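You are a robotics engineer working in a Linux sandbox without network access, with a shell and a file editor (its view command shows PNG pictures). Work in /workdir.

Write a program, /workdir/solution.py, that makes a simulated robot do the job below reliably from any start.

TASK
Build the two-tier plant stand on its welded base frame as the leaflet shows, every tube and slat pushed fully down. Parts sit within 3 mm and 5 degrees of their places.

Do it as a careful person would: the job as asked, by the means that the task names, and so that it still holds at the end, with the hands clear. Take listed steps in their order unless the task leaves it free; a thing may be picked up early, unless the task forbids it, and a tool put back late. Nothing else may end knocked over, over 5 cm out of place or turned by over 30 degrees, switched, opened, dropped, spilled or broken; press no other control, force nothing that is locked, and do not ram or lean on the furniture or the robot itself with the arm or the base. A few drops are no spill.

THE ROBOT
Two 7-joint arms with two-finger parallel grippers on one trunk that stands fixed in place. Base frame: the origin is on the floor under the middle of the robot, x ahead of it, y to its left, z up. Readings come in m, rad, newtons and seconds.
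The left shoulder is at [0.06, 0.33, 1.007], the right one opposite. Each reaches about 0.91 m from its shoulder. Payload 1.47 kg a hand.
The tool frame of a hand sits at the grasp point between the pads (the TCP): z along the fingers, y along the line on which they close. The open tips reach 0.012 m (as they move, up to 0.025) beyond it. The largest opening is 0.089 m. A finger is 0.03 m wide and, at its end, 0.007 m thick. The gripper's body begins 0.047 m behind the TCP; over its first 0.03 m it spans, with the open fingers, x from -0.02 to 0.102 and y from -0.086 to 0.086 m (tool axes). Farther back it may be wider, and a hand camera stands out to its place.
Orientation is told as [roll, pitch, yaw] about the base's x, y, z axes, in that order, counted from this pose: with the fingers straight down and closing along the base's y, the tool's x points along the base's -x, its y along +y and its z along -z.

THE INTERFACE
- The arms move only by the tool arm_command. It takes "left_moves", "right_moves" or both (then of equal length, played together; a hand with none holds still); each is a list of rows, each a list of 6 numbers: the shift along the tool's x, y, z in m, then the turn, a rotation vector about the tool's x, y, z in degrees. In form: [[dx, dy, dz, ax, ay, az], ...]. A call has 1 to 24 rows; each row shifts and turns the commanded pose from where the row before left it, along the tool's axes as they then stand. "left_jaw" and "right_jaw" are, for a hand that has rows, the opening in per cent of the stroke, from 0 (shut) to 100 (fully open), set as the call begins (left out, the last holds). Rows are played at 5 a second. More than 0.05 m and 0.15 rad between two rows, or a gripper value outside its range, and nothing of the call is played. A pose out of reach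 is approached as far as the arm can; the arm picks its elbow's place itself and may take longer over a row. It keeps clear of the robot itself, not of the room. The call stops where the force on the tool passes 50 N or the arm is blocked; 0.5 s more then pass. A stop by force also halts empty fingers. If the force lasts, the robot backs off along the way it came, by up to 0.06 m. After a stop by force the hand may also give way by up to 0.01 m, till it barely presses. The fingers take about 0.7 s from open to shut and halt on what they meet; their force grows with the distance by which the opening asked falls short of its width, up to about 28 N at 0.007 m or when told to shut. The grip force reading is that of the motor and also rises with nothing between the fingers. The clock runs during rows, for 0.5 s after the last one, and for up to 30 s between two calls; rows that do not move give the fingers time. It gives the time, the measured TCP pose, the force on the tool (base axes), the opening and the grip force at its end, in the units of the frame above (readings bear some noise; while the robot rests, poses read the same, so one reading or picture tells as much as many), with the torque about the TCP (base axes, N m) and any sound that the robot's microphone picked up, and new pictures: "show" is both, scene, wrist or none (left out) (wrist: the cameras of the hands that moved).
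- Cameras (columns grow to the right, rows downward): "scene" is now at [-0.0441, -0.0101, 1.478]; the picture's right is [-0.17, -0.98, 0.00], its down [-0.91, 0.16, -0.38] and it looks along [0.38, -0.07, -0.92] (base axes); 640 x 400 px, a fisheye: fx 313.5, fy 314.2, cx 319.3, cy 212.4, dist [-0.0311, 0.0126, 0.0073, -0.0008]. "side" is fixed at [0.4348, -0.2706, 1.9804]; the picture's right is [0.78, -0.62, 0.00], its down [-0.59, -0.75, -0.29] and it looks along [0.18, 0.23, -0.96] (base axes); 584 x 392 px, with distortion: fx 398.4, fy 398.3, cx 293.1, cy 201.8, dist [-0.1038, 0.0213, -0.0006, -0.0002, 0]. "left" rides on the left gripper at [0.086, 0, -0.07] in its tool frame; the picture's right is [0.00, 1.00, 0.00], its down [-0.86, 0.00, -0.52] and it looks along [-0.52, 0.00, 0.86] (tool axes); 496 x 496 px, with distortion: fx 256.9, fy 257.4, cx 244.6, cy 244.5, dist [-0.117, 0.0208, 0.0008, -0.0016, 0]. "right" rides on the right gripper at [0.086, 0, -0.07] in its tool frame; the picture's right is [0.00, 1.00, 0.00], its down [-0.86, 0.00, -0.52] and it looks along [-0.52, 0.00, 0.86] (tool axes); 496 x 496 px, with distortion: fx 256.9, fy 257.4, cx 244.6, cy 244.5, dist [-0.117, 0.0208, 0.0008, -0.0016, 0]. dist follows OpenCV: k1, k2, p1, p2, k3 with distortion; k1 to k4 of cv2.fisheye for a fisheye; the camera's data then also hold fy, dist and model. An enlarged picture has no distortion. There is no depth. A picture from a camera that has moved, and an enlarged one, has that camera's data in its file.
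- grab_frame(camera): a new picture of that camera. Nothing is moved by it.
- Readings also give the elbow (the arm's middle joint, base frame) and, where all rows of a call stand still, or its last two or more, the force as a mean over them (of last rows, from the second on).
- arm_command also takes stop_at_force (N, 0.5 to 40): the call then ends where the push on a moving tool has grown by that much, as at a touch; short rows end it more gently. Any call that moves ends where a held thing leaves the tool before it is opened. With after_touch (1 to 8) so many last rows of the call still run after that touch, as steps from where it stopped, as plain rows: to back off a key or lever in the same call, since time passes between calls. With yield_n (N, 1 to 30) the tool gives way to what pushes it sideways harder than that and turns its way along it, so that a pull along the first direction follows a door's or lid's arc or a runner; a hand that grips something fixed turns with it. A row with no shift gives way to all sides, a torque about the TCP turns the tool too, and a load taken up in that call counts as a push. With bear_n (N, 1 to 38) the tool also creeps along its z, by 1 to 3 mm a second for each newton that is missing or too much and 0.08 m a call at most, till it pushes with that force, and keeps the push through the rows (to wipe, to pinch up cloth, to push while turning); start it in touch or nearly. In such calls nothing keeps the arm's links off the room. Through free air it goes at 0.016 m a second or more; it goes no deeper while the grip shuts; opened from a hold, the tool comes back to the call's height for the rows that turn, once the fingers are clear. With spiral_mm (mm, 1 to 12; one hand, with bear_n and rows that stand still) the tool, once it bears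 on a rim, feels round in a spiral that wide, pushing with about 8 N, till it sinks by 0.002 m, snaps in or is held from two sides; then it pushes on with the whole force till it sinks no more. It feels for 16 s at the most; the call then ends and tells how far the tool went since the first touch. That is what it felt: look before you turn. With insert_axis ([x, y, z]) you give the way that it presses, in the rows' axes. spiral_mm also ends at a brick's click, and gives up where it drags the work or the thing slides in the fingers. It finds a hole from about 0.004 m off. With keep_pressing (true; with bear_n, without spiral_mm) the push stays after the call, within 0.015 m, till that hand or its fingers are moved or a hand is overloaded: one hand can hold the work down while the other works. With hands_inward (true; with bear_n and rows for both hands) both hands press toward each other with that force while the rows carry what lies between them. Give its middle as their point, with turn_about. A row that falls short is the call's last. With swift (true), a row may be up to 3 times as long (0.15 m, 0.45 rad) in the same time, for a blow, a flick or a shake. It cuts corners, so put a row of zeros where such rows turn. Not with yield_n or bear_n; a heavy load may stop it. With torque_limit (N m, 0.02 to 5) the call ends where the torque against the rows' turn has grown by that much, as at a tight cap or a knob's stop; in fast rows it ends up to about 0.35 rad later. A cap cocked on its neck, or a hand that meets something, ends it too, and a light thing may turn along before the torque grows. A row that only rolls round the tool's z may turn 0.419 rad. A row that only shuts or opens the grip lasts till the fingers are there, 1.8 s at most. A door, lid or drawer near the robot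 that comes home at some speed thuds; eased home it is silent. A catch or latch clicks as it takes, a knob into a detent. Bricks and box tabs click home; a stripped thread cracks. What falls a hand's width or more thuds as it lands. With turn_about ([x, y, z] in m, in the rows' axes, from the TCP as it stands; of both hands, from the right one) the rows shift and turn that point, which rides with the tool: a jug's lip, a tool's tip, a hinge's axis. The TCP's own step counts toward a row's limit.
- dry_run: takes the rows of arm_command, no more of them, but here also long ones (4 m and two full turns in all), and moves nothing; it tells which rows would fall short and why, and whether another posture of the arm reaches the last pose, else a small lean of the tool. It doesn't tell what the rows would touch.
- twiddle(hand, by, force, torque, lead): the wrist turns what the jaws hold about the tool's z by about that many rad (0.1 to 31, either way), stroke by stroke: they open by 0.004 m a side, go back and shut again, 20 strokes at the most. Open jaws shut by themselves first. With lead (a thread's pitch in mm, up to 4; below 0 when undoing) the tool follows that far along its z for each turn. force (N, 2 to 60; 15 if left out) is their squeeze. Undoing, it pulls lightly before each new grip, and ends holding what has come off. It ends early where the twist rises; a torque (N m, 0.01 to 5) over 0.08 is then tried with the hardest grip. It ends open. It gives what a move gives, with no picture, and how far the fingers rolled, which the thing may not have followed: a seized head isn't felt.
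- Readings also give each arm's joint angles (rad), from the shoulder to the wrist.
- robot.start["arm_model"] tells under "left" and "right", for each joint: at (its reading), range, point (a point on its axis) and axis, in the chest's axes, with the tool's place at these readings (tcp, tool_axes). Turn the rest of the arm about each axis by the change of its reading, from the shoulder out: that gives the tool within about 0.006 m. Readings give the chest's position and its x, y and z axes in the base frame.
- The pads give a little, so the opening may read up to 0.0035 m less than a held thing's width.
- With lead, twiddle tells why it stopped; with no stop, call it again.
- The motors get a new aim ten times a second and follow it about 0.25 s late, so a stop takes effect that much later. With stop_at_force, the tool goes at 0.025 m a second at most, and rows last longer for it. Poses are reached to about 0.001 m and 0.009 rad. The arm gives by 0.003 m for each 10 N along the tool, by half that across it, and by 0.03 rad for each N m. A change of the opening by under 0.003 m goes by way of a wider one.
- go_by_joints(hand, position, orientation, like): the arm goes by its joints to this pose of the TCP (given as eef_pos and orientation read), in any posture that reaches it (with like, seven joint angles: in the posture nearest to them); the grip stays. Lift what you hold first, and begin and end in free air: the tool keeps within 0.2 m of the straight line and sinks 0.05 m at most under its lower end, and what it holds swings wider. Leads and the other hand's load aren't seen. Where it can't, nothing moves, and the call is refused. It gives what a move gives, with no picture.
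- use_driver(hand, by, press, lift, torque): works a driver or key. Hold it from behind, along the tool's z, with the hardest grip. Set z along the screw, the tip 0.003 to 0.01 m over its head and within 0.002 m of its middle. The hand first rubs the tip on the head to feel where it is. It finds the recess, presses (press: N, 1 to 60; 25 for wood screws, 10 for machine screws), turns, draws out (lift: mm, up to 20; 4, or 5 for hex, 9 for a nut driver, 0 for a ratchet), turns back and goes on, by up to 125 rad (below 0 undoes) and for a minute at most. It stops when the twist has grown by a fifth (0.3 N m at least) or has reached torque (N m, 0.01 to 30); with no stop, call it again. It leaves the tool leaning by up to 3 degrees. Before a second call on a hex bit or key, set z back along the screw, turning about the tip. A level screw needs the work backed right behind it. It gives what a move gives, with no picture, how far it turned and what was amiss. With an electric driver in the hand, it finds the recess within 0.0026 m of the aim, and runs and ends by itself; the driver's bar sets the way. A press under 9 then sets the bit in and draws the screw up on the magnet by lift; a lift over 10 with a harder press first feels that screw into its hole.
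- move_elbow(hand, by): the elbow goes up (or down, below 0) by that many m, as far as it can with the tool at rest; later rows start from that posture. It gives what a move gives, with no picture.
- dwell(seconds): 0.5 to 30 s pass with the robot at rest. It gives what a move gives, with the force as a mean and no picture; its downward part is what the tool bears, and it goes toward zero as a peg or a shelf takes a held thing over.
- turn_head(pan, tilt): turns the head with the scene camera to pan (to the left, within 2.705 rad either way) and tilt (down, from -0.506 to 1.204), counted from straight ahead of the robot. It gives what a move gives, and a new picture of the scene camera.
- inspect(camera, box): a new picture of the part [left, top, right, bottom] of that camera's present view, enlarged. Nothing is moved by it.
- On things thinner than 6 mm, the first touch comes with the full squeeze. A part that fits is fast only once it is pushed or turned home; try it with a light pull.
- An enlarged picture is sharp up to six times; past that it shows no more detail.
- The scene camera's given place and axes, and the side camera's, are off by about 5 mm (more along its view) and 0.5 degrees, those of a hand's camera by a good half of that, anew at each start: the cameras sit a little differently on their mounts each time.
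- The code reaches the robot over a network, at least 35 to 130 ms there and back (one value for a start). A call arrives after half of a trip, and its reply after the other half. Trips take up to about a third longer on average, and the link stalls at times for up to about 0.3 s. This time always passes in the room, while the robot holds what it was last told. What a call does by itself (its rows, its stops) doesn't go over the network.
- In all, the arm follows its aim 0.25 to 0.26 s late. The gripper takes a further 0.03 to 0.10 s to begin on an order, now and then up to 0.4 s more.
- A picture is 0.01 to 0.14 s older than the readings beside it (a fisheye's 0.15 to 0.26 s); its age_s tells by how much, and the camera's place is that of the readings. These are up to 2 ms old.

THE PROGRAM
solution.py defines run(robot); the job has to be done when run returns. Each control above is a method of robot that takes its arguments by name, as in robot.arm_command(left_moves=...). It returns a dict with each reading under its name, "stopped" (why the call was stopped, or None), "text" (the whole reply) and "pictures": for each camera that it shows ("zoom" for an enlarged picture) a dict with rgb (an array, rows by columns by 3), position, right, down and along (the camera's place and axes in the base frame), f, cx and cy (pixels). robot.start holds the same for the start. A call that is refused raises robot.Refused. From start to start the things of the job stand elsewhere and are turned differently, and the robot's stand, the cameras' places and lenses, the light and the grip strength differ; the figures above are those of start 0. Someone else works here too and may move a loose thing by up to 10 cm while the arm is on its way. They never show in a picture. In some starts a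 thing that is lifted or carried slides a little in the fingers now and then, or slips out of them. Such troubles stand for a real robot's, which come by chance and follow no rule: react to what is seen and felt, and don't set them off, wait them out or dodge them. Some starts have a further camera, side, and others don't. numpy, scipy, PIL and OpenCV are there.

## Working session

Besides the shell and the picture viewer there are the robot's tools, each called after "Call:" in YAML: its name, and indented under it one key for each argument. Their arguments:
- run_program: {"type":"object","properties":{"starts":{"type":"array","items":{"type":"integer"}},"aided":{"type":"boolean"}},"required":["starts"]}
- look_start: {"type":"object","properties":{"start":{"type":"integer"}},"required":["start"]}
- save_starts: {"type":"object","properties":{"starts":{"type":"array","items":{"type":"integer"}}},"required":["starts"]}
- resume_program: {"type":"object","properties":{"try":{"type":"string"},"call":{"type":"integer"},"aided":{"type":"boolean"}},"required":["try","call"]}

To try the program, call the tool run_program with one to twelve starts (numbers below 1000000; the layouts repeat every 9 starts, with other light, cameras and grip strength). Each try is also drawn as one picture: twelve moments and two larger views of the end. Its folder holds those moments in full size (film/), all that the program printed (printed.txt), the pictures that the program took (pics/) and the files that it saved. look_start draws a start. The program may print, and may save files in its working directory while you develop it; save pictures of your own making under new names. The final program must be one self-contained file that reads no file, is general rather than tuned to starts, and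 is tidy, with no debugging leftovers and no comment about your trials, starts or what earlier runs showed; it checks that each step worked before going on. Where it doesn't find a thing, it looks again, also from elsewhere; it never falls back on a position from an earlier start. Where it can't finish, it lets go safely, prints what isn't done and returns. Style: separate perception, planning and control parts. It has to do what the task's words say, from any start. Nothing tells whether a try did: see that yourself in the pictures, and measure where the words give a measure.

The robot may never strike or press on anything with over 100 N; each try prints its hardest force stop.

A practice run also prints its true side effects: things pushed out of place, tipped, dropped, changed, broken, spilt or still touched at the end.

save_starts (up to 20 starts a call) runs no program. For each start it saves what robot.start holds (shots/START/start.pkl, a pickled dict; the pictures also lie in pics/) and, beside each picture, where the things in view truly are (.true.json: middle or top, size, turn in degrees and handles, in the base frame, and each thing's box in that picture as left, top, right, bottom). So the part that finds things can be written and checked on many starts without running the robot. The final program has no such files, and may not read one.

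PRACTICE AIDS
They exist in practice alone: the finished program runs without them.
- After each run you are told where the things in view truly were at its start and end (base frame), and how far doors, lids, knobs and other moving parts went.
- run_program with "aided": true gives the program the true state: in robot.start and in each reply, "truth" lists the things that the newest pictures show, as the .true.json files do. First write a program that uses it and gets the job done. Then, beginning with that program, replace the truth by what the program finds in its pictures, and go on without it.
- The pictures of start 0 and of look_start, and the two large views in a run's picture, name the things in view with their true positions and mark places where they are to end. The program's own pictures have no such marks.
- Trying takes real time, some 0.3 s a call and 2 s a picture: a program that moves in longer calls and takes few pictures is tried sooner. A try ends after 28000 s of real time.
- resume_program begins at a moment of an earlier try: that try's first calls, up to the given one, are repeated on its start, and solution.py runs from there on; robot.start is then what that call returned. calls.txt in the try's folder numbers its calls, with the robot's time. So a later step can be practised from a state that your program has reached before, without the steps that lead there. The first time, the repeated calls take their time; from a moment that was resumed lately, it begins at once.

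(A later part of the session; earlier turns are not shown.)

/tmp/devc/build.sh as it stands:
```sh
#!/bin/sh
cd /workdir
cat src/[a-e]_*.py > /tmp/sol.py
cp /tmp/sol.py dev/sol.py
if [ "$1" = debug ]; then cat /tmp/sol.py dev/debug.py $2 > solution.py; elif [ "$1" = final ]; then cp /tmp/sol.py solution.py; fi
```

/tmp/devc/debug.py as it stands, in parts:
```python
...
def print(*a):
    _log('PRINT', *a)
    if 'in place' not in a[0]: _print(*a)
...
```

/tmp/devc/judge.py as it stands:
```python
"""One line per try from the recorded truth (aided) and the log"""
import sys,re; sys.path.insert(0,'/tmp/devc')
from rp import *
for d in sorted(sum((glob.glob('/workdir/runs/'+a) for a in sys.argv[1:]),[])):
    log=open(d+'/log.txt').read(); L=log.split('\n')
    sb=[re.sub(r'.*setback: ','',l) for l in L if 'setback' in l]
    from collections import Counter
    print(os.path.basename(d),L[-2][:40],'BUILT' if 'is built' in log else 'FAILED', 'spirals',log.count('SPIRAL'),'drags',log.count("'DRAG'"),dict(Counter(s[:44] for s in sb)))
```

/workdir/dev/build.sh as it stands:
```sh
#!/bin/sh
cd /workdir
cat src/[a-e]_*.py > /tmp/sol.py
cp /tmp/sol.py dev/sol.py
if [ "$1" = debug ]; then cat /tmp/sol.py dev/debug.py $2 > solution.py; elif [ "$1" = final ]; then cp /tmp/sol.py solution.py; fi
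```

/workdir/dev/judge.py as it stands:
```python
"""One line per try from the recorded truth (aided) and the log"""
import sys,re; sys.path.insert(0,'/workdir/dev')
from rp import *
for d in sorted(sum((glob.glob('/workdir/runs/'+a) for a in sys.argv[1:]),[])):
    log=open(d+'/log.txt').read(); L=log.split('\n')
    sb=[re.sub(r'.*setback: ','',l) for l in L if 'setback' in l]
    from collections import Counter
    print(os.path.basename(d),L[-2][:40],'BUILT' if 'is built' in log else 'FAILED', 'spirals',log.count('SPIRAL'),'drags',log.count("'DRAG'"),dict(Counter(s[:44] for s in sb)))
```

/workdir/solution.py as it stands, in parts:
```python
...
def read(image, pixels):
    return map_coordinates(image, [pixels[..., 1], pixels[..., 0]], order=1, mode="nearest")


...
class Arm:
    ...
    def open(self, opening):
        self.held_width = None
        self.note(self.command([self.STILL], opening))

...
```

Call:
run_program:
  starts: [31,32,33,34,35,36,37,38,39,40,41,42]
  aided: true

```text
start 31: the program ran to its end; ended at 595 s after 338 calls; force stops 0; side effects: none; picture: runs/014_start31/film.png
truly, at the start (base frame, m): upright tube middle [0.605, -0.173, 0.808], turned -92.0 degrees; upright tube middle [0.603, -0.237, 0.808], turned -92.0 degrees; upright tube middle [0.657, -0.175, 0.808], turned -92.0 degrees; upright tube middle [0.655, -0.239, 0.808], turned -92.0 degrees; top rail middle [0.773, -0.179, 0.776], turned -92.0 degrees; top rail middle [0.771, -0.243, 0.776], turned -92.0 degrees; wooden slat middle [0.697, 0.151, 0.747], turned 3.0 degrees; wooden slat middle [0.771, 0.232, 0.747], turned -8.0 degrees; wooden slat middle [0.691, 0.308, 0.747], turned -4.0 degrees; wooden slat middle [0.747, 0.381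, 0.747], turned 5.0 degrees; wooden slat middle [0.755, 0.468, 0.747], turned -15.0 degrees; wooden slat middle [0.684, -0.343, 0.747], turned 2.0 degrees; wooden slat middle [0.644, -0.432, 0.747], turned -3.0 degrees; wooden parts holder middle [0.726, -0.209, 0.751], turned -92.0 degrees; welded base frame middle [0.755, 0.0, 0.764], turned -90.0 degrees
truly, at the end (base frame, m): upright tube middle [0.74, 0.11, 0.824], turned -90.0 degrees; upright tube middle [0.58, 0.111, 0.824], turned -90.0 degrees; upright tube middle [0.74, -0.09, 0.824], turned 180.0 degrees; upright tube middle [0.579, -0.089, 0.824], turned -90.0 degrees; top rail middle [0.66, 0.111, 0.888], turned -90.0 degrees; top rail middle [0.659, -0.089, 0.888], turned -90.0 degrees; wooden slat middle [0.706, 0.011, 0.771], turned 90.0 degrees; wooden slat middle [0.614, 0.011, 0.771], turned -90.0 degrees; wooden slat middle [0.66, 0.011, 0.771], turned -90.0 degrees; wooden slat middle [0.637, 0.01, 0.911], turned -90.0 degrees; wooden slat middle [0.591, 0.011, 0.911], turned -90.0 degrees; wooden slat middle [0.729, 0.01, 0.911], turned 90.0 degrees; wooden slat middle [0.683, 0.011, 0.911], turned 90.0 degrees; wooden parts holder middle [0.726, -0.209, 0.751], turned -92.0 degrees
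the plant stand is built

start 32: the program ran to its end; ended at 632 s after 355 calls; force stops 0; side effects: none; picture: runs/014_start32/film.png
truly, at the start (base frame, m): upright tube middle [0.623, -0.21, 0.808], turned -88.0 degrees; upright tube middle [0.625, -0.274, 0.808], turned -88.0 degrees; upright tube middle [0.674, -0.208, 0.808], turned -88.0 degrees; upright tube middle [0.677, -0.272, 0.808], turned -88.0 degrees; top rail middle [0.79, -0.203, 0.776], turned -88.0 degrees; top rail middle [0.793, -0.267, 0.776], turned -88.0 degrees; wooden slat middle [0.658, 0.171, 0.747], turned 6.0 degrees; wooden slat middle [0.718, 0.25, 0.747], turned -7.0 degrees; wooden slat middle [0.694, 0.316, 0.747], turned 0.0 degrees; wooden slat middle [0.753, 0.382, 0.747], turned 1.0 degrees; wooden slat middle [0.742, 0.486, 0.747], turned -24.0 degrees; wooden slat middle [0.775, -0.344, 0.747], turned 4.0 degrees; wooden slat middle [0.66, -0.429, 0.747], turned -15.0 degrees
truly, at the end (base frame, m): upright tube middle [0.742, 0.102, 0.824], turned -1.0 degrees; upright tube middle [0.582, 0.104, 0.824], turned -1.0 degrees; upright tube middle [0.74, -0.098, 0.824], turned -91.0 degrees; upright tube middle [0.58, -0.096, 0.824], turned -1.0 degrees; top rail middle [0.662, 0.103, 0.888], turned -91.0 degrees; top rail middle [0.66, -0.097, 0.888], turned -91.0 degrees; wooden slat middle [0.707, 0.003, 0.771], turned -91.0 degrees; wooden slat middle [0.661, 0.003, 0.771], turned -91.0 degrees; wooden slat middle [0.615, 0.003, 0.771], turned -91.0 degrees; wooden slat middle [0.684, 0.003, 0.911], turned -90.0 degrees; wooden slat middle [0.592, 0.004, 0.911], turned -91.0 degrees; wooden slat middle [0.73, 0.003, 0.911],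 turned 89.0 degrees; wooden slat middle [0.638, 0.004, 0.911], turned 89.0 degrees; wooden parts holder middle [0.746, -0.237, 0.751], turned -88.0 degrees
the plant stand is built

start 33: the program ran to its end; ended at 650 s after 366 calls; force stops 0; side effects: none; picture: runs/014_start33/film.png
truly, at the start (base frame, m): upright tube middle [0.55, -0.207, 0.808], turned -87.0 degrees; upright tube middle [0.554, -0.271, 0.808], turned -87.0 degrees; upright tube middle [0.602, -0.204, 0.808], turned -87.0 degrees; upright tube middle [0.606, -0.268, 0.808], turned -87.0 degrees; top rail middle [0.718, -0.197, 0.776], turned -87.0 degrees; top rail middle [0.722, -0.261, 0.776], turned -87.0 degrees; wooden slat middle [0.654, 0.186, 0.747], turned 10.0 degrees; wooden slat middle [0.73, 0.256, 0.747], turned 2.0 degrees; wooden slat middle [0.737, 0.312, 0.747], turned 1.0 degrees; wooden slat middle [0.777, 0.373, 0.747], turned 6.0 degrees; wooden slat middle [0.826, 0.482, 0.747], turned 19.0 degrees; wooden slat middle [0.764, -0.345, 0.747], turned 3.0 degrees; wooden slat middle [0.758, -0.434, 0.747], turned -8.0 degrees; workshop door middle [-0.001, -0.727, 1.023], turned to 0.0 degrees (shut 0.0, open 95.0)
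truly, at the end (base frame, m): upright tube middle [0.737, 0.104, 0.824], turned 0.0 degrees; upright tube middle [0.577, 0.105, 0.824], turned 0.0 degrees; upright tube middle [0.736, -0.096, 0.824], turned -90.0 degrees; upright tube middle [0.577, -0.095, 0.824], turned 0.0 degrees; top rail middle [0.657, 0.105, 0.888], turned -90.0 degrees; top rail middle [0.657, -0.095, 0.888], turned -90.0 degrees; wooden slat middle [0.703, 0.005, 0.771], turned -90.0 degrees; wooden slat middle [0.657, 0.005, 0.771], turned -90.0 degrees; wooden slat middle [0.611, 0.005, 0.771], turned -90.0 degrees; wooden slat middle [0.68, 0.005, 0.911], turned -90.0 degrees; wooden slat middle [0.587, 0.006, 0.912], turned -90.0 degrees; wooden slat middle [0.726, 0.005, 0.911], turned 90.0 degrees; wooden slat middle [0.635, 0.005, 0.912], turned 90.0 degrees; wooden parts holder middle [0.674, -0.231, 0.751], turned -87.0 degrees
truly, parts that move: workshop door turns from 0 (shut) to 95 (open) degrees: 0 at the start, 0 to 0 on the way, 0 at the end
setback: the part slipped out of the left hand
the plant stand is built

start 34: the program ran to its end; ended at 597 s after 339 calls; force stops 0; side effects: none; picture: runs/014_start34/film.png
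truly, at the start (base frame, m): upright tube middle [0.549, -0.182, 0.808], turned -94.0 degrees; upright tube middle [0.545, -0.246, 0.808], turned -94.0 degrees; upright tube middle [0.601, -0.186, 0.808], turned -94.0 degrees; upright tube middle [0.597, -0.25, 0.808], turned -94.0 degrees; top rail middle [0.717, -0.193, 0.776], turned -94.0 degrees; top rail middle [0.712, -0.257, 0.776], turned -94.0 degrees; wooden slat middle [0.736, 0.152, 0.747], turned 0.0 degrees; wooden slat middle [0.739, 0.236, 0.747], turned -8.0 degrees; wooden slat middle [0.772, 0.327, 0.747], turned -2.0 degrees; wooden slat middle [0.731, 0.384, 0.747], turned -3.0 degrees; wooden slat middle [0.767, 0.48, 0.747], turned 19.0 degrees; wooden slat middle [0.782, -0.333, 0.747], turned 5.0 degrees; wooden slat middle [0.743, -0.431, 0.747], turned -11.0 degrees; wooden parts holder middle [0.669, -0.222, 0.751], turned -94.0 degrees
truly, at the end (base frame, m): upright tube middle [0.738, 0.113, 0.824], turned -90.0 degrees; upright tube middle [0.578, 0.113, 0.824], turned -90.0 degrees; upright tube middle [0.738, -0.087, 0.824], turned 180.0 degrees; upright tube middle [0.578, -0.087, 0.824], turned -90.0 degrees; top rail middle [0.658, 0.113, 0.888], turned -90.0 degrees; top rail middle [0.658, -0.087, 0.888], turned -90.0 degrees; wooden slat middle [0.704, 0.013, 0.771], turned -90.0 degrees; wooden slat middle [0.658, 0.013, 0.771], turned -90.0 degrees; wooden slat middle [0.612, 0.013, 0.771], turned -90.0 degrees; wooden slat middle [0.727, 0.013, 0.911], turned -90.0 degrees; wooden slat middle [0.589, 0.014, 0.911], turned -90.0 degrees; wooden slat middle [0.68, 0.013, 0.911], turned 90.0 degrees; wooden slat middle [0.634, 0.013, 0.911], turned 90.0 degrees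; wooden parts holder middle [0.669, -0.222, 0.751], turned -94.0 degrees
the plant stand is built

start 35: the program ran to its end; ended at 638 s after 362 calls; force stops 0; side effects: none; picture: runs/014_start35/film.png
truly, at the start (base frame, m): upright tube middle [0.574, -0.156, 0.808], turned -94.0 degrees; upright tube middle [0.569, -0.22, 0.808], turned -94.0 degrees; upright tube middle [0.625, -0.16, 0.808], turned -94.0 degrees; upright tube middle [0.621, -0.224, 0.808], turned -94.0 degrees; top rail middle [0.741, -0.168, 0.776], turned -94.0 degrees; top rail middle [0.737, -0.232, 0.776], turned -94.0 degrees; wooden slat middle [0.653, 0.174, 0.747], turned -7.0 degrees; wooden slat middle [0.777, 0.255, 0.747], turned 4.0 degrees; wooden slat middle [0.752, 0.315, 0.747], turned -2.0 degrees; wooden slat middle [0.779, 0.382, 0.747], turned 4.0 degrees; wooden slat middle [0.765, 0.476, 0.747], turned -2.0 degrees; wooden slat middle [0.834, -0.336, 0.747], turned 3.0 degrees; wooden slat middle [0.774, -0.446, 0.747], turned 31.0 degrees; wooden parts holder middle [0.693, -0.197, 0.751], turned -94.0 degrees
truly, at the end (base frame, m): upright tube middle [0.739, 0.124, 0.824], turned -90.0 degrees; upright tube middle [0.579, 0.126, 0.824], turned -91.0 degrees; upright tube middle [0.737, -0.076, 0.824], turned 180.0 degrees; upright tube middle [0.577, -0.074, 0.824], turned -91.0 degrees; top rail middle [0.659, 0.125, 0.888], turned -90.0 degrees; top rail middle [0.657, -0.075, 0.888], turned -90.0 degrees; wooden slat middle [0.704, 0.025, 0.771], turned -90.0 degrees; wooden slat middle [0.658, 0.025, 0.771], turned -91.0 degrees; wooden slat middle [0.612, 0.026, 0.771], turned -91.0 degrees; wooden slat middle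 [0.727, 0.024, 0.912], turned -91.0 degrees; wooden slat middle [0.635, 0.025, 0.912], turned -91.0 degrees; wooden slat middle [0.681, 0.025, 0.912], turned 89.0 degrees; wooden slat middle [0.589, 0.026, 0.912], turned 90.0 degrees; wooden parts holder middle [0.693, -0.197, 0.751], turned -94.0 degrees
setback: the fingers met something beside the slat
the plant stand is built

start 36: the program ran to its end; ended at 713 s after 398 calls; force stops 0; side effects: none; picture: runs/014_start36/film.png
truly, at the start (base frame, m): upright tube middle [0.569, -0.203, 0.808], turned -89.0 degrees; upright tube middle [0.57, -0.267, 0.808], turned -89.0 degrees; upright tube middle [0.621, -0.202, 0.808], turned -89.0 degrees; upright tube middle [0.622, -0.266, 0.808], turned -89.0 degrees; top rail middle [0.737, -0.201, 0.776], turned -89.0 degrees; top rail middle [0.738, -0.265, 0.776], turned -89.0 degrees; wooden slat middle [0.677, 0.187, 0.747], turned 2.0 degrees; wooden slat middle [0.75, 0.253, 0.747], turned -7.0 degrees; wooden slat middle [0.74, 0.324, 0.747], turned 2.0 degrees; wooden slat middle [0.732, 0.39, 0.747], turned 0.0 degrees; wooden slat middle [0.855, 0.456, 0.747], turned -7.0 degrees; wooden slat middle [0.729, -0.338, 0.747], turned -2.0 degrees; wooden slat middle [0.738, -0.426, 0.747], turned -8.0 degrees; workshop door middle [-0.001, -0.727, 1.023], turned to 0.0 degrees (shut 0.0, open 95.0); welded base frame middle [0.755, 0.0, 0.764], turned -90.0 degrees
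truly, at the end (base frame, m): upright tube middle [0.736, 0.1, 0.824], turned 0.0 degrees; upright tube middle [0.576, 0.1, 0.824], turned -90.0 degrees; upright tube middle [0.736, -0.1, 0.824], turned 180.0 degrees; upright tube middle [0.576, -0.1, 0.824], turned -90.0 degrees; top rail middle [0.657, 0.101, 0.888], turned -90.0 degrees; top rail middle [0.656, -0.099, 0.888], turned -90.0 degrees; wooden slat middle [0.703, 0.001, 0.771], turned -90.0 degrees; wooden slat middle [0.656, 0.001, 0.771], turned -90.0 degrees; wooden slat middle [0.611, 0.001, 0.771], turned -90.0 degrees; wooden slat middle [0.68, 0.001, 0.911], turned -90.0 degrees; wooden slat middle [0.587, 0.001, 0.911], turned -90.0 degrees; wooden slat middle [0.726, 0.001, 0.911], turned 90.0 degrees; wooden slat middle [0.633, 0.001, 0.911], turned 90.0 degrees; wooden parts holder middle [0.691, -0.233, 0.751], turned -89.0 degrees
truly, parts that move: workshop door turns from 0 (shut) to 95 (open) degrees: 0 at the start, 0 to 0 on the way, 0 at the end
setback: the part slipped out of the left hand
setback: the part slipped out of the left hand
the plant stand is built

start 37: the program ran to its end; ended at 616 s after 355 calls; force stops 0; side effects: none; picture: runs/014_start37/film.png
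truly, at the start (base frame, m): upright tube middle [0.571, -0.18, 0.808], turned -91.0 degrees; upright tube middle [0.57, -0.244, 0.808], turned -91.0 degrees; upright tube middle [0.623, -0.181, 0.808], turned -91.0 degrees; upright tube middle [0.622, -0.245, 0.808], turned -91.0 degrees; top rail middle [0.739, -0.184, 0.776], turned -91.0 degrees; top rail middle [0.738, -0.248, 0.776], turned -91.0 degrees; wooden slat middle [0.756, 0.192, 0.747], turned -1.0 degrees; wooden slat middle [0.764, 0.243, 0.747], turned 2.0 degrees; wooden slat middle [0.745, 0.32, 0.747], turned 6.0 degrees; wooden slat middle [0.764, 0.386, 0.747], turned 1.0 degrees; wooden slat middle [0.761, 0.467, 0.747], turned 5.0 degrees; wooden slat middle [0.739, -0.325, 0.747], turned -4.0 degrees; wooden slat middle [0.716, -0.436, 0.747], turned 16.0 degrees; wooden parts holder middle [0.692, -0.215, 0.751], turned -91.0 degrees
truly, at the end (base frame, m): upright tube middle [0.739, 0.12, 0.824], turned 0.0 degrees; upright tube middle [0.579, 0.121, 0.824], turned -90.0 degrees; upright tube middle [0.738, -0.08, 0.824], turned 179.0 degrees; upright tube middle [0.578, -0.079, 0.824], turned -91.0 degrees; top rail middle [0.659, 0.121, 0.888], turned -90.0 degrees; top rail middle [0.658, -0.079, 0.888], turned -91.0 degrees; wooden slat middle [0.705, 0.02, 0.771], turned -90.0 degrees; wooden slat middle [0.659, 0.02, 0.771], turned -90.0 degrees; wooden slat middle [0.613, 0.021, 0.771], turned -90.0 degrees; wooden slat middle [0.727, 0.02, 0.911], turned -90.0 degrees; wooden slat middle [0.59, 0.021, 0.911], turned -90.0 degrees; wooden slat middle [0.682, 0.02, 0.911], turned 90.0 degrees; wooden slat middle [0.635, 0.022, 0.911], turned 90.0 degrees; wooden parts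 holder middle [0.692, -0.215, 0.751], turned -91.0 degrees
the plant stand is built

start 38: the program ran to its end; ended at 641 s after 367 calls; force stops 0; side effects: none; picture: runs/014_start38/film.png
truly, at the start (base frame, m): upright tube middle [0.565, -0.207, 0.808], turned -91.0 degrees; upright tube middle [0.563, -0.271, 0.808], turned -91.0 degrees; upright tube middle [0.617, -0.208, 0.808], turned -91.0 degrees; upright tube middle [0.615, -0.272, 0.808], turned -91.0 degrees; top rail middle [0.733, -0.211, 0.776], turned -91.0 degrees; top rail middle [0.731, -0.275, 0.776], turned -91.0 degrees; wooden slat middle [0.758, 0.172, 0.747], turned -12.0 degrees; wooden slat middle [0.753, 0.244, 0.747], turned -1.0 degrees; wooden slat middle [0.718, 0.315, 0.747], turned -6.0 degrees; wooden slat middle [0.75, 0.379, 0.747], turned -3.0 degrees; wooden slat middle [0.707, 0.445, 0.747], turned -8.0 degrees; wooden slat middle [0.795, -0.345, 0.747], turned -1.0 degrees; wooden slat middle [0.644, -0.426, 0.747], turned 8.0 degrees
truly, at the end (base frame, m): upright tube middle [0.739, 0.1, 0.824], turned 0.0 degrees; upright tube middle [0.579, 0.1, 0.824], turned -90.0 degrees; upright tube middle [0.738, -0.1, 0.824], turned 180.0 degrees; upright tube middle [0.578, -0.1, 0.824], turned -90.0 degrees; top rail middle [0.659, 0.1, 0.888], turned -90.0 degrees; top rail middle [0.658, -0.1, 0.888], turned -90.0 degrees; wooden slat middle [0.704, 0.0, 0.771], turned -90.0 degrees; wooden slat middle [0.659, 0.0, 0.771], turned -90.0 degrees; wooden slat middle [0.613, 0.0, 0.771], turned -90.0 degrees; wooden slat middle [0.682, -0.001, 0.911], turned -90.0 degrees; wooden slat middle [0.59, 0.0, 0.911], turned -90.0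 degrees; wooden slat middle [0.635, 0.0, 0.911], turned 90.0 degrees; wooden slat middle [0.728, -0.001, 0.911], turned 90.0 degrees; wooden parts holder middle [0.686, -0.242, 0.751], turned -91.0 degrees
setback: the part slipped out of the right hand
the plant stand is built

start 39: the program ran to its end; ended at 617 s after 352 calls; force stops 0; side effects: none; picture: runs/014_start39/film.png
truly, at the start (base frame, m): upright tube middle [0.585, -0.163, 0.808], turned -100.0 degrees; upright tube middle [0.574, -0.226, 0.808], turned -100.0 degrees; upright tube middle [0.636, -0.172, 0.808], turned -100.0 degrees; upright tube middle [0.625, -0.235, 0.808], turned -100.0 degrees; top rail middle [0.75, -0.192, 0.776], turned -100.0 degrees; top rail middle [0.739, -0.255, 0.776], turned -100.0 degrees; wooden slat middle [0.684, 0.165, 0.747], turned 6.0 degrees; wooden slat middle [0.685, 0.254, 0.747], turned 1.0 degrees; wooden slat middle [0.733, 0.318, 0.747], turned 4.0 degrees; wooden slat middle [0.748, 0.376, 0.747], turned 0.0 degrees; wooden slat middle [0.705, 0.452, 0.747], turned 6.0 degrees; wooden slat middle [0.846, -0.345, 0.747], turned -2.0 degrees; wooden slat middle [0.709, -0.441, 0.747], turned 16.0 degrees; workshop door middle [-0.001, -0.727, 1.023], turned to 0.0 degrees (shut 0.0, open 95.0); welded base frame middle [0.755, 0.0, 0.764], turned -90.0 degrees
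truly, at the end (base frame, m): upright tube middle [0.736, 0.118, 0.824], turned -91.0 degrees; upright tube middle [0.734, -0.082, 0.824], turned 179.0 degrees; upright tube middle [0.576, 0.12, 0.824], turned -91.0 degrees; upright tube middle [0.574, -0.08, 0.824], turned -91.0 degrees; top rail middle [0.657, 0.119, 0.888], turned -91.0 degrees; top rail middle [0.655, -0.081, 0.888], turned -90.0 degrees; wooden slat middle [0.702, 0.019, 0.771], turned -91.0 degrees; wooden slat middle [0.655, 0.019, 0.771], turned -90.0 degrees; wooden slat middle [0.61, 0.02, 0.771], turned -91.0 degrees; wooden slat middle [0.725, 0.018, 0.911], turned -90.0 degrees; wooden slat middle [0.633, 0.019, 0.911], turned -90.0 degrees; wooden slat middle [0.587, 0.02, 0.911], turned 90.0 degrees; wooden slat middle [0.679, 0.019, 0.911], turned 90.0 degrees; wooden parts holder middle [0.699, -0.216, 0.751], turned -100.0 degrees
truly, parts that move: workshop door turns from 0 (shut) to 95 (open) degrees: 0 at the start, 0 to 0 on the way, 0 at the end
the plant stand is built

start 40: the program ran to its end; ended at 593 s after 344 calls; force stops 0; side effects: none; picture: runs/014_start40/film.png
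truly, at the start (base frame, m): upright tube middle [0.605, -0.173, 0.808], turned -92.0 degrees; upright tube middle [0.603, -0.237, 0.808], turned -92.0 degrees; upright tube middle [0.657, -0.175, 0.808], turned -92.0 degrees; upright tube middle [0.655, -0.239, 0.808], turned -92.0 degrees; top rail middle [0.773, -0.179, 0.776], turned -92.0 degrees; top rail middle [0.771, -0.243, 0.776], turned -92.0 degrees; wooden slat middle [0.697, 0.151, 0.747], turned 3.0 degrees; wooden slat middle [0.771, 0.232, 0.747], turned -8.0 degrees; wooden slat middle [0.691, 0.308, 0.747], turned -4.0 degrees; wooden slat middle [0.747, 0.381, 0.747], turned 5.0 degrees; wooden slat middle [0.755, 0.468, 0.747], turned -15.0 degrees; wooden slat middle [0.684, -0.343, 0.747], turned 2.0 degrees; wooden slat middle [0.644, -0.432, 0.747], turned -3.0 degrees; wooden parts holder middle [0.726, -0.209, 0.751], turned -92.0 degrees
truly, at the end (base frame, m): upright tube middle [0.738, 0.112, 0.824], turned -90.0 degrees; upright tube middle [0.578, 0.112, 0.824], turned -90.0 degrees; upright tube middle [0.738, -0.088, 0.824], turned -180.0 degrees; upright tube middle [0.578, -0.089, 0.824], turned -90.0 degrees; top rail middle [0.658, 0.112, 0.888], turned -90.0 degrees; top rail middle [0.658, -0.088, 0.888], turned -90.0 degrees; wooden slat middle [0.704, 0.012, 0.771], turned 90.0 degrees; wooden slat middle [0.613, 0.012, 0.771], turned -90.0 degrees; wooden slat middle [0.659, 0.012, 0.771], turned -90.0 degrees; wooden slat middle [0.635, 0.012, 0.911], turned -90.0 degrees; wooden slat middle [0.589, 0.012, 0.911], turned -90.0 degrees; wooden slat middle [0.726, 0.012, 0.911], turned 90.0 degrees; wooden slat middle [0.681, 0.012, 0.911], turned 90.0 degrees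; wooden parts holder middle [0.726, -0.209, 0.751], turned -92.0 degrees
the plant stand is built

start 41: the program ran to its end; ended at 636 s after 369 calls; force stops 0; side effects: none; picture: runs/014_start41/film.png
truly, at the start (base frame, m): upright tube middle [0.623, -0.21, 0.808], turned -88.0 degrees; upright tube middle [0.625, -0.274, 0.808], turned -88.0 degrees; upright tube middle [0.674, -0.208, 0.808], turned -88.0 degrees; upright tube middle [0.677, -0.272, 0.808], turned -88.0 degrees; top rail middle [0.79, -0.203, 0.776], turned -88.0 degrees; top rail middle [0.793, -0.267, 0.776], turned -88.0 degrees; wooden slat middle [0.658, 0.171, 0.747], turned 6.0 degrees; wooden slat middle [0.718, 0.25, 0.747], turned -7.0 degrees; wooden slat middle [0.694, 0.316, 0.747], turned 0.0 degrees; wooden slat middle [0.753, 0.382, 0.747], turned 1.0 degrees; wooden slat middle [0.742, 0.486, 0.747], turned -24.0 degrees; wooden slat middle [0.775, -0.344, 0.747], turned 4.0 degrees; wooden slat middle [0.66, -0.429, 0.747], turned -15.0 degrees; welded base frame middle [0.755, 0.0, 0.764], turned -90.0 degrees
truly, at the end (base frame, m): upright tube middle [0.74, 0.101, 0.824], turned -90.0 degrees; upright tube middle [0.58, 0.101, 0.824], turned 0.0 degrees; upright tube middle [0.739, -0.099, 0.824], turned -90.0 degrees; upright tube middle [0.579, -0.099, 0.824], turned 0.0 degrees; top rail middle [0.66, 0.101, 0.888], turned -90.0 degrees; top rail middle [0.659, -0.099, 0.888], turned -90.0 degrees; wooden slat middle [0.705, 0.001, 0.771], turned -90.0 degrees; wooden slat middle [0.659, 0.001, 0.771], turned -90.0 degrees; wooden slat middle [0.614, 0.001, 0.771], turned -90.0 degrees; wooden slat middle [0.683,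 0.001, 0.912], turned -90.0 degrees; wooden slat middle [0.591, 0.001, 0.912], turned -90.0 degrees; wooden slat middle [0.729, 0.0, 0.912], turned 90.0 degrees; wooden slat middle [0.637, 0.002, 0.912], turned 90.0 degrees; wooden parts holder middle [0.746, -0.237, 0.751], turned -88.0 degrees
setback: the slat isn't where it was
the plant stand is built

start 42: the program ran to its end; ended at 655 s after 376 calls; force stops 0; side effects: none; picture: runs/014_start42/film.png
truly, at the start (base frame, m): upright tube middle [0.55, -0.207, 0.808], turned -87.0 degrees; upright tube middle [0.554, -0.271, 0.808], turned -87.0 degrees; upright tube middle [0.602, -0.204, 0.808], turned -87.0 degrees; upright tube middle [0.606, -0.268, 0.808], turned -87.0 degrees; top rail middle [0.718, -0.197, 0.776], turned -87.0 degrees; top rail middle [0.722, -0.261, 0.776], turned -87.0 degrees; wooden slat middle [0.654, 0.186, 0.747], turned 10.0 degrees; wooden slat middle [0.73, 0.256, 0.747], turned 2.0 degrees; wooden slat middle [0.737, 0.312, 0.747], turned 1.0 degrees; wooden slat middle [0.777, 0.373, 0.747], turned 6.0 degrees; wooden slat middle [0.826, 0.482, 0.747], turned 19.0 degrees; wooden slat middle [0.764, -0.345, 0.747], turned 3.0 degrees; wooden slat middle [0.758, -0.434, 0.747], turned -8.0 degrees; wooden parts holder middle [0.674, -0.231, 0.751], turned -87.0 degrees
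truly, at the end (base frame, m): upright tube middle [0.739, 0.109, 0.824], turned -1.0 degrees; upright tube middle [0.579, 0.111, 0.824], turned -1.0 degrees; upright tube middle [0.737, -0.091, 0.824], turned -91.0 degrees; upright tube middle [0.577, -0.089, 0.824], turned -1.0 degrees; top rail middle [0.659, 0.11, 0.888], turned -91.0 degrees; top rail middle [0.657, -0.09, 0.888], turned -91.0 degrees; wooden slat middle [0.704, 0.01, 0.771], turned -91.0 degrees; wooden slat middle [0.659, 0.01, 0.771], turned -91.0 degrees; wooden slat middle [0.612, 0.011, 0.771], turned -91.0 degrees; wooden slat middle [0.681, 0.009, 0.911], turned -91.0 degrees; wooden slat middle [0.59, 0.012, 0.911], turned -91.0 degrees; wooden slat middle [0.728, 0.009, 0.911], turned 89.0 degrees; wooden slat middle [0.635, 0.01, 0.911], turned 89.0 degrees; wooden parts holder middle [0.674, -0.231, 0.751], turned -87.0 degrees
setback: the part slipped out of the left hand
the plant stand is built
```

```bash
cd /workdir; python dev/judge.py '014_*'; grep -E "slipped" -B6 runs/014_*/log.txt | grep -E "MOVE|slipped" | cut -c6-150; grep -hE "  seat " runs/014_*/log.txt | sed 's/.*seat //' | python -c "
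import sys,re,numpy as np
R=[(l.split()[0],np.array(re.findall(r'-?\d+\.\d*',l),float)) for l in sys.stdin]
print(len(R),sum(r[0]=='False' for r in R)); A=np.array([r[1] for r in R]); print(A.min(0),A.max(0))"; grep -E "REFUSED|out of reach|leant" runs/014_*/log.txt | cut -c1-200 | head; grep -E "heard" runs/014_*/log.txt | cut -c6-150
```

```text
014_start31  338  594.5 cpu 83.423108143 BUILT spirals 0 drags 0 {}
014_start32  355  631.8 cpu 87.179831321 BUILT spirals 0 drags 0 {}
014_start33  366  649.5 cpu 99.189154165 BUILT spirals 0 drags 0 {'the part slipped out of the left hand': 1}
014_start34  339  596.6 cpu 84.449192291 BUILT spirals 0 drags 0 {}
014_start35  362  637.5 cpu 91.911709218 BUILT spirals 0 drags 0 {'the fingers met something beside the slat': 1}
014_start36  398  712.8 cpu 100.067673039 BUILT spirals 0 drags 0 {'the part slipped out of the left hand': 2}
014_start37  355  616.4 cpu 90.770340943 BUILT spirals 0 drags 0 {}
014_start38  367  640.6 cpu 93.330495717 BUILT spirals 0 drags 0 {'the part slipped out of the right hand': 1}
014_start39  352  617.2 cpu 84.708032597 BUILT spirals 0 drags 0 {}
014_start40  344  593.2 cpu 94.788772271 BUILT spirals 0 drags 0 {}
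014_start41  369  635.8 cpu 87.959742458 BUILT spirals 0 drags 0 {"the slat isn't where it was": 1}
014_start42  376  655.1 cpu 90.462243828 BUILT spirals 1 drags 0 {'the part slipped out of the left hand': 1}
014_start33/log.txt-  82  170.5 MOVE ('left', 'slat', array([737.2, 312.1, 746.6]), (1, 30, 0), 0.046, '->', 'lower slat 3', (-90, 30, 0), np.flo
014_start33/log.txt:  92  184.8 PRINT setback: the part slipped out of the left hand
014_start36/log.txt-  42  103.9 MOVE ('left', 'slat', array([677.2, 187.3, 747.1]), (2, 30, 0), 0.046, '->', 'lower slat 1', (-90, 30, 0), np.flo
014_start36/log.txt:  52  120.4 PRINT setback: the part slipped out of the left hand
014_start36/log.txt- 323  576.0 MOVE ('left', 'slat', array([855.5, 456.3, 747.9]), (-7, 38, 0), 0.046, '->', 'top slat 4', (-90, 38, 0), np.floa
014_start36/log.txt: 336  599.9 PRINT setback: the part slipped out of the left hand
014_start38/log.txt- 275  479.9 MOVE ('right', 'slat', array([ 794.8, -346. ,  747.7]), (-1, 30, 0), 0.046, '->', 'top slat 3', (90, 30, 0), np.f
014_start38/log.txt: 286  497.2 PRINT setback: the part slipped out of the right hand
014_start42/log.txt- 302  523.4 MOVE ('left', 'slat', array([825.8, 481.2, 748.3]), (19, 30, 0), 0.046, '->', 'top slat 4', (-91, 30, 0), np.floa
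014_start42/log.txt: 315  545.3 PRINT setback: the part slipped out of the left hand
156 0
[-1.5 -1.7 -3.2 -0.4 -0.8 -0.6] [2.4 2.3 3.7 1.6 1.3 0.5]
014_start36/log.txt: 336  599.9   reply arm_command {} stopped in row 11 (left hand): the held thing left the tool; the commanded pose is now the
```

```bash
cd /workdir && diff -r src /tmp/src_014 && echo same && dev/build.sh final && wc -l solution.py && python3 -c "import ast;ast.parse(open('solution.py').read());print('ok')" && grep -n -E "open\(|pickle|truth|imwrite|\.save|np\.load|start [0-9]|debug|TODO|run 0|trial" solution.py; grep -n "^import\|^from" solution.py; md5sum solution.py
```

```text
same
1889 solution.py
ok
1505:    def open(self, opening):
1605:                        arm.open(0)
1671:        arm.open(0.04)
1682:        arm.open(0.04)
1694:        arm.open(access.opening)
1772:        arm.open(min(access.opening, arm.held_width + 0.01))
1788:        arm.open(0)
1833:            arm.open(arm.opening + 0.007)
7:from collections import namedtuple
8:from contextlib import ExitStack, contextmanager
9:from functools import cache
10:from itertools import islice, pairwise, product
12:import cv2
13:import numpy as np
14:from scipy.ndimage import gaussian_filter1d, map_coordinates, maximum_filter, maximum_filter1d
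15:from scipy.optimize import least_squares
16:from scipy.sparse.csgraph import dijkstra
17:from scipy.spatial import KDTree
18:from scipy.spatial.transform import Rotation
db9d76c31911d3161192d789d186abe8  solution.py
```

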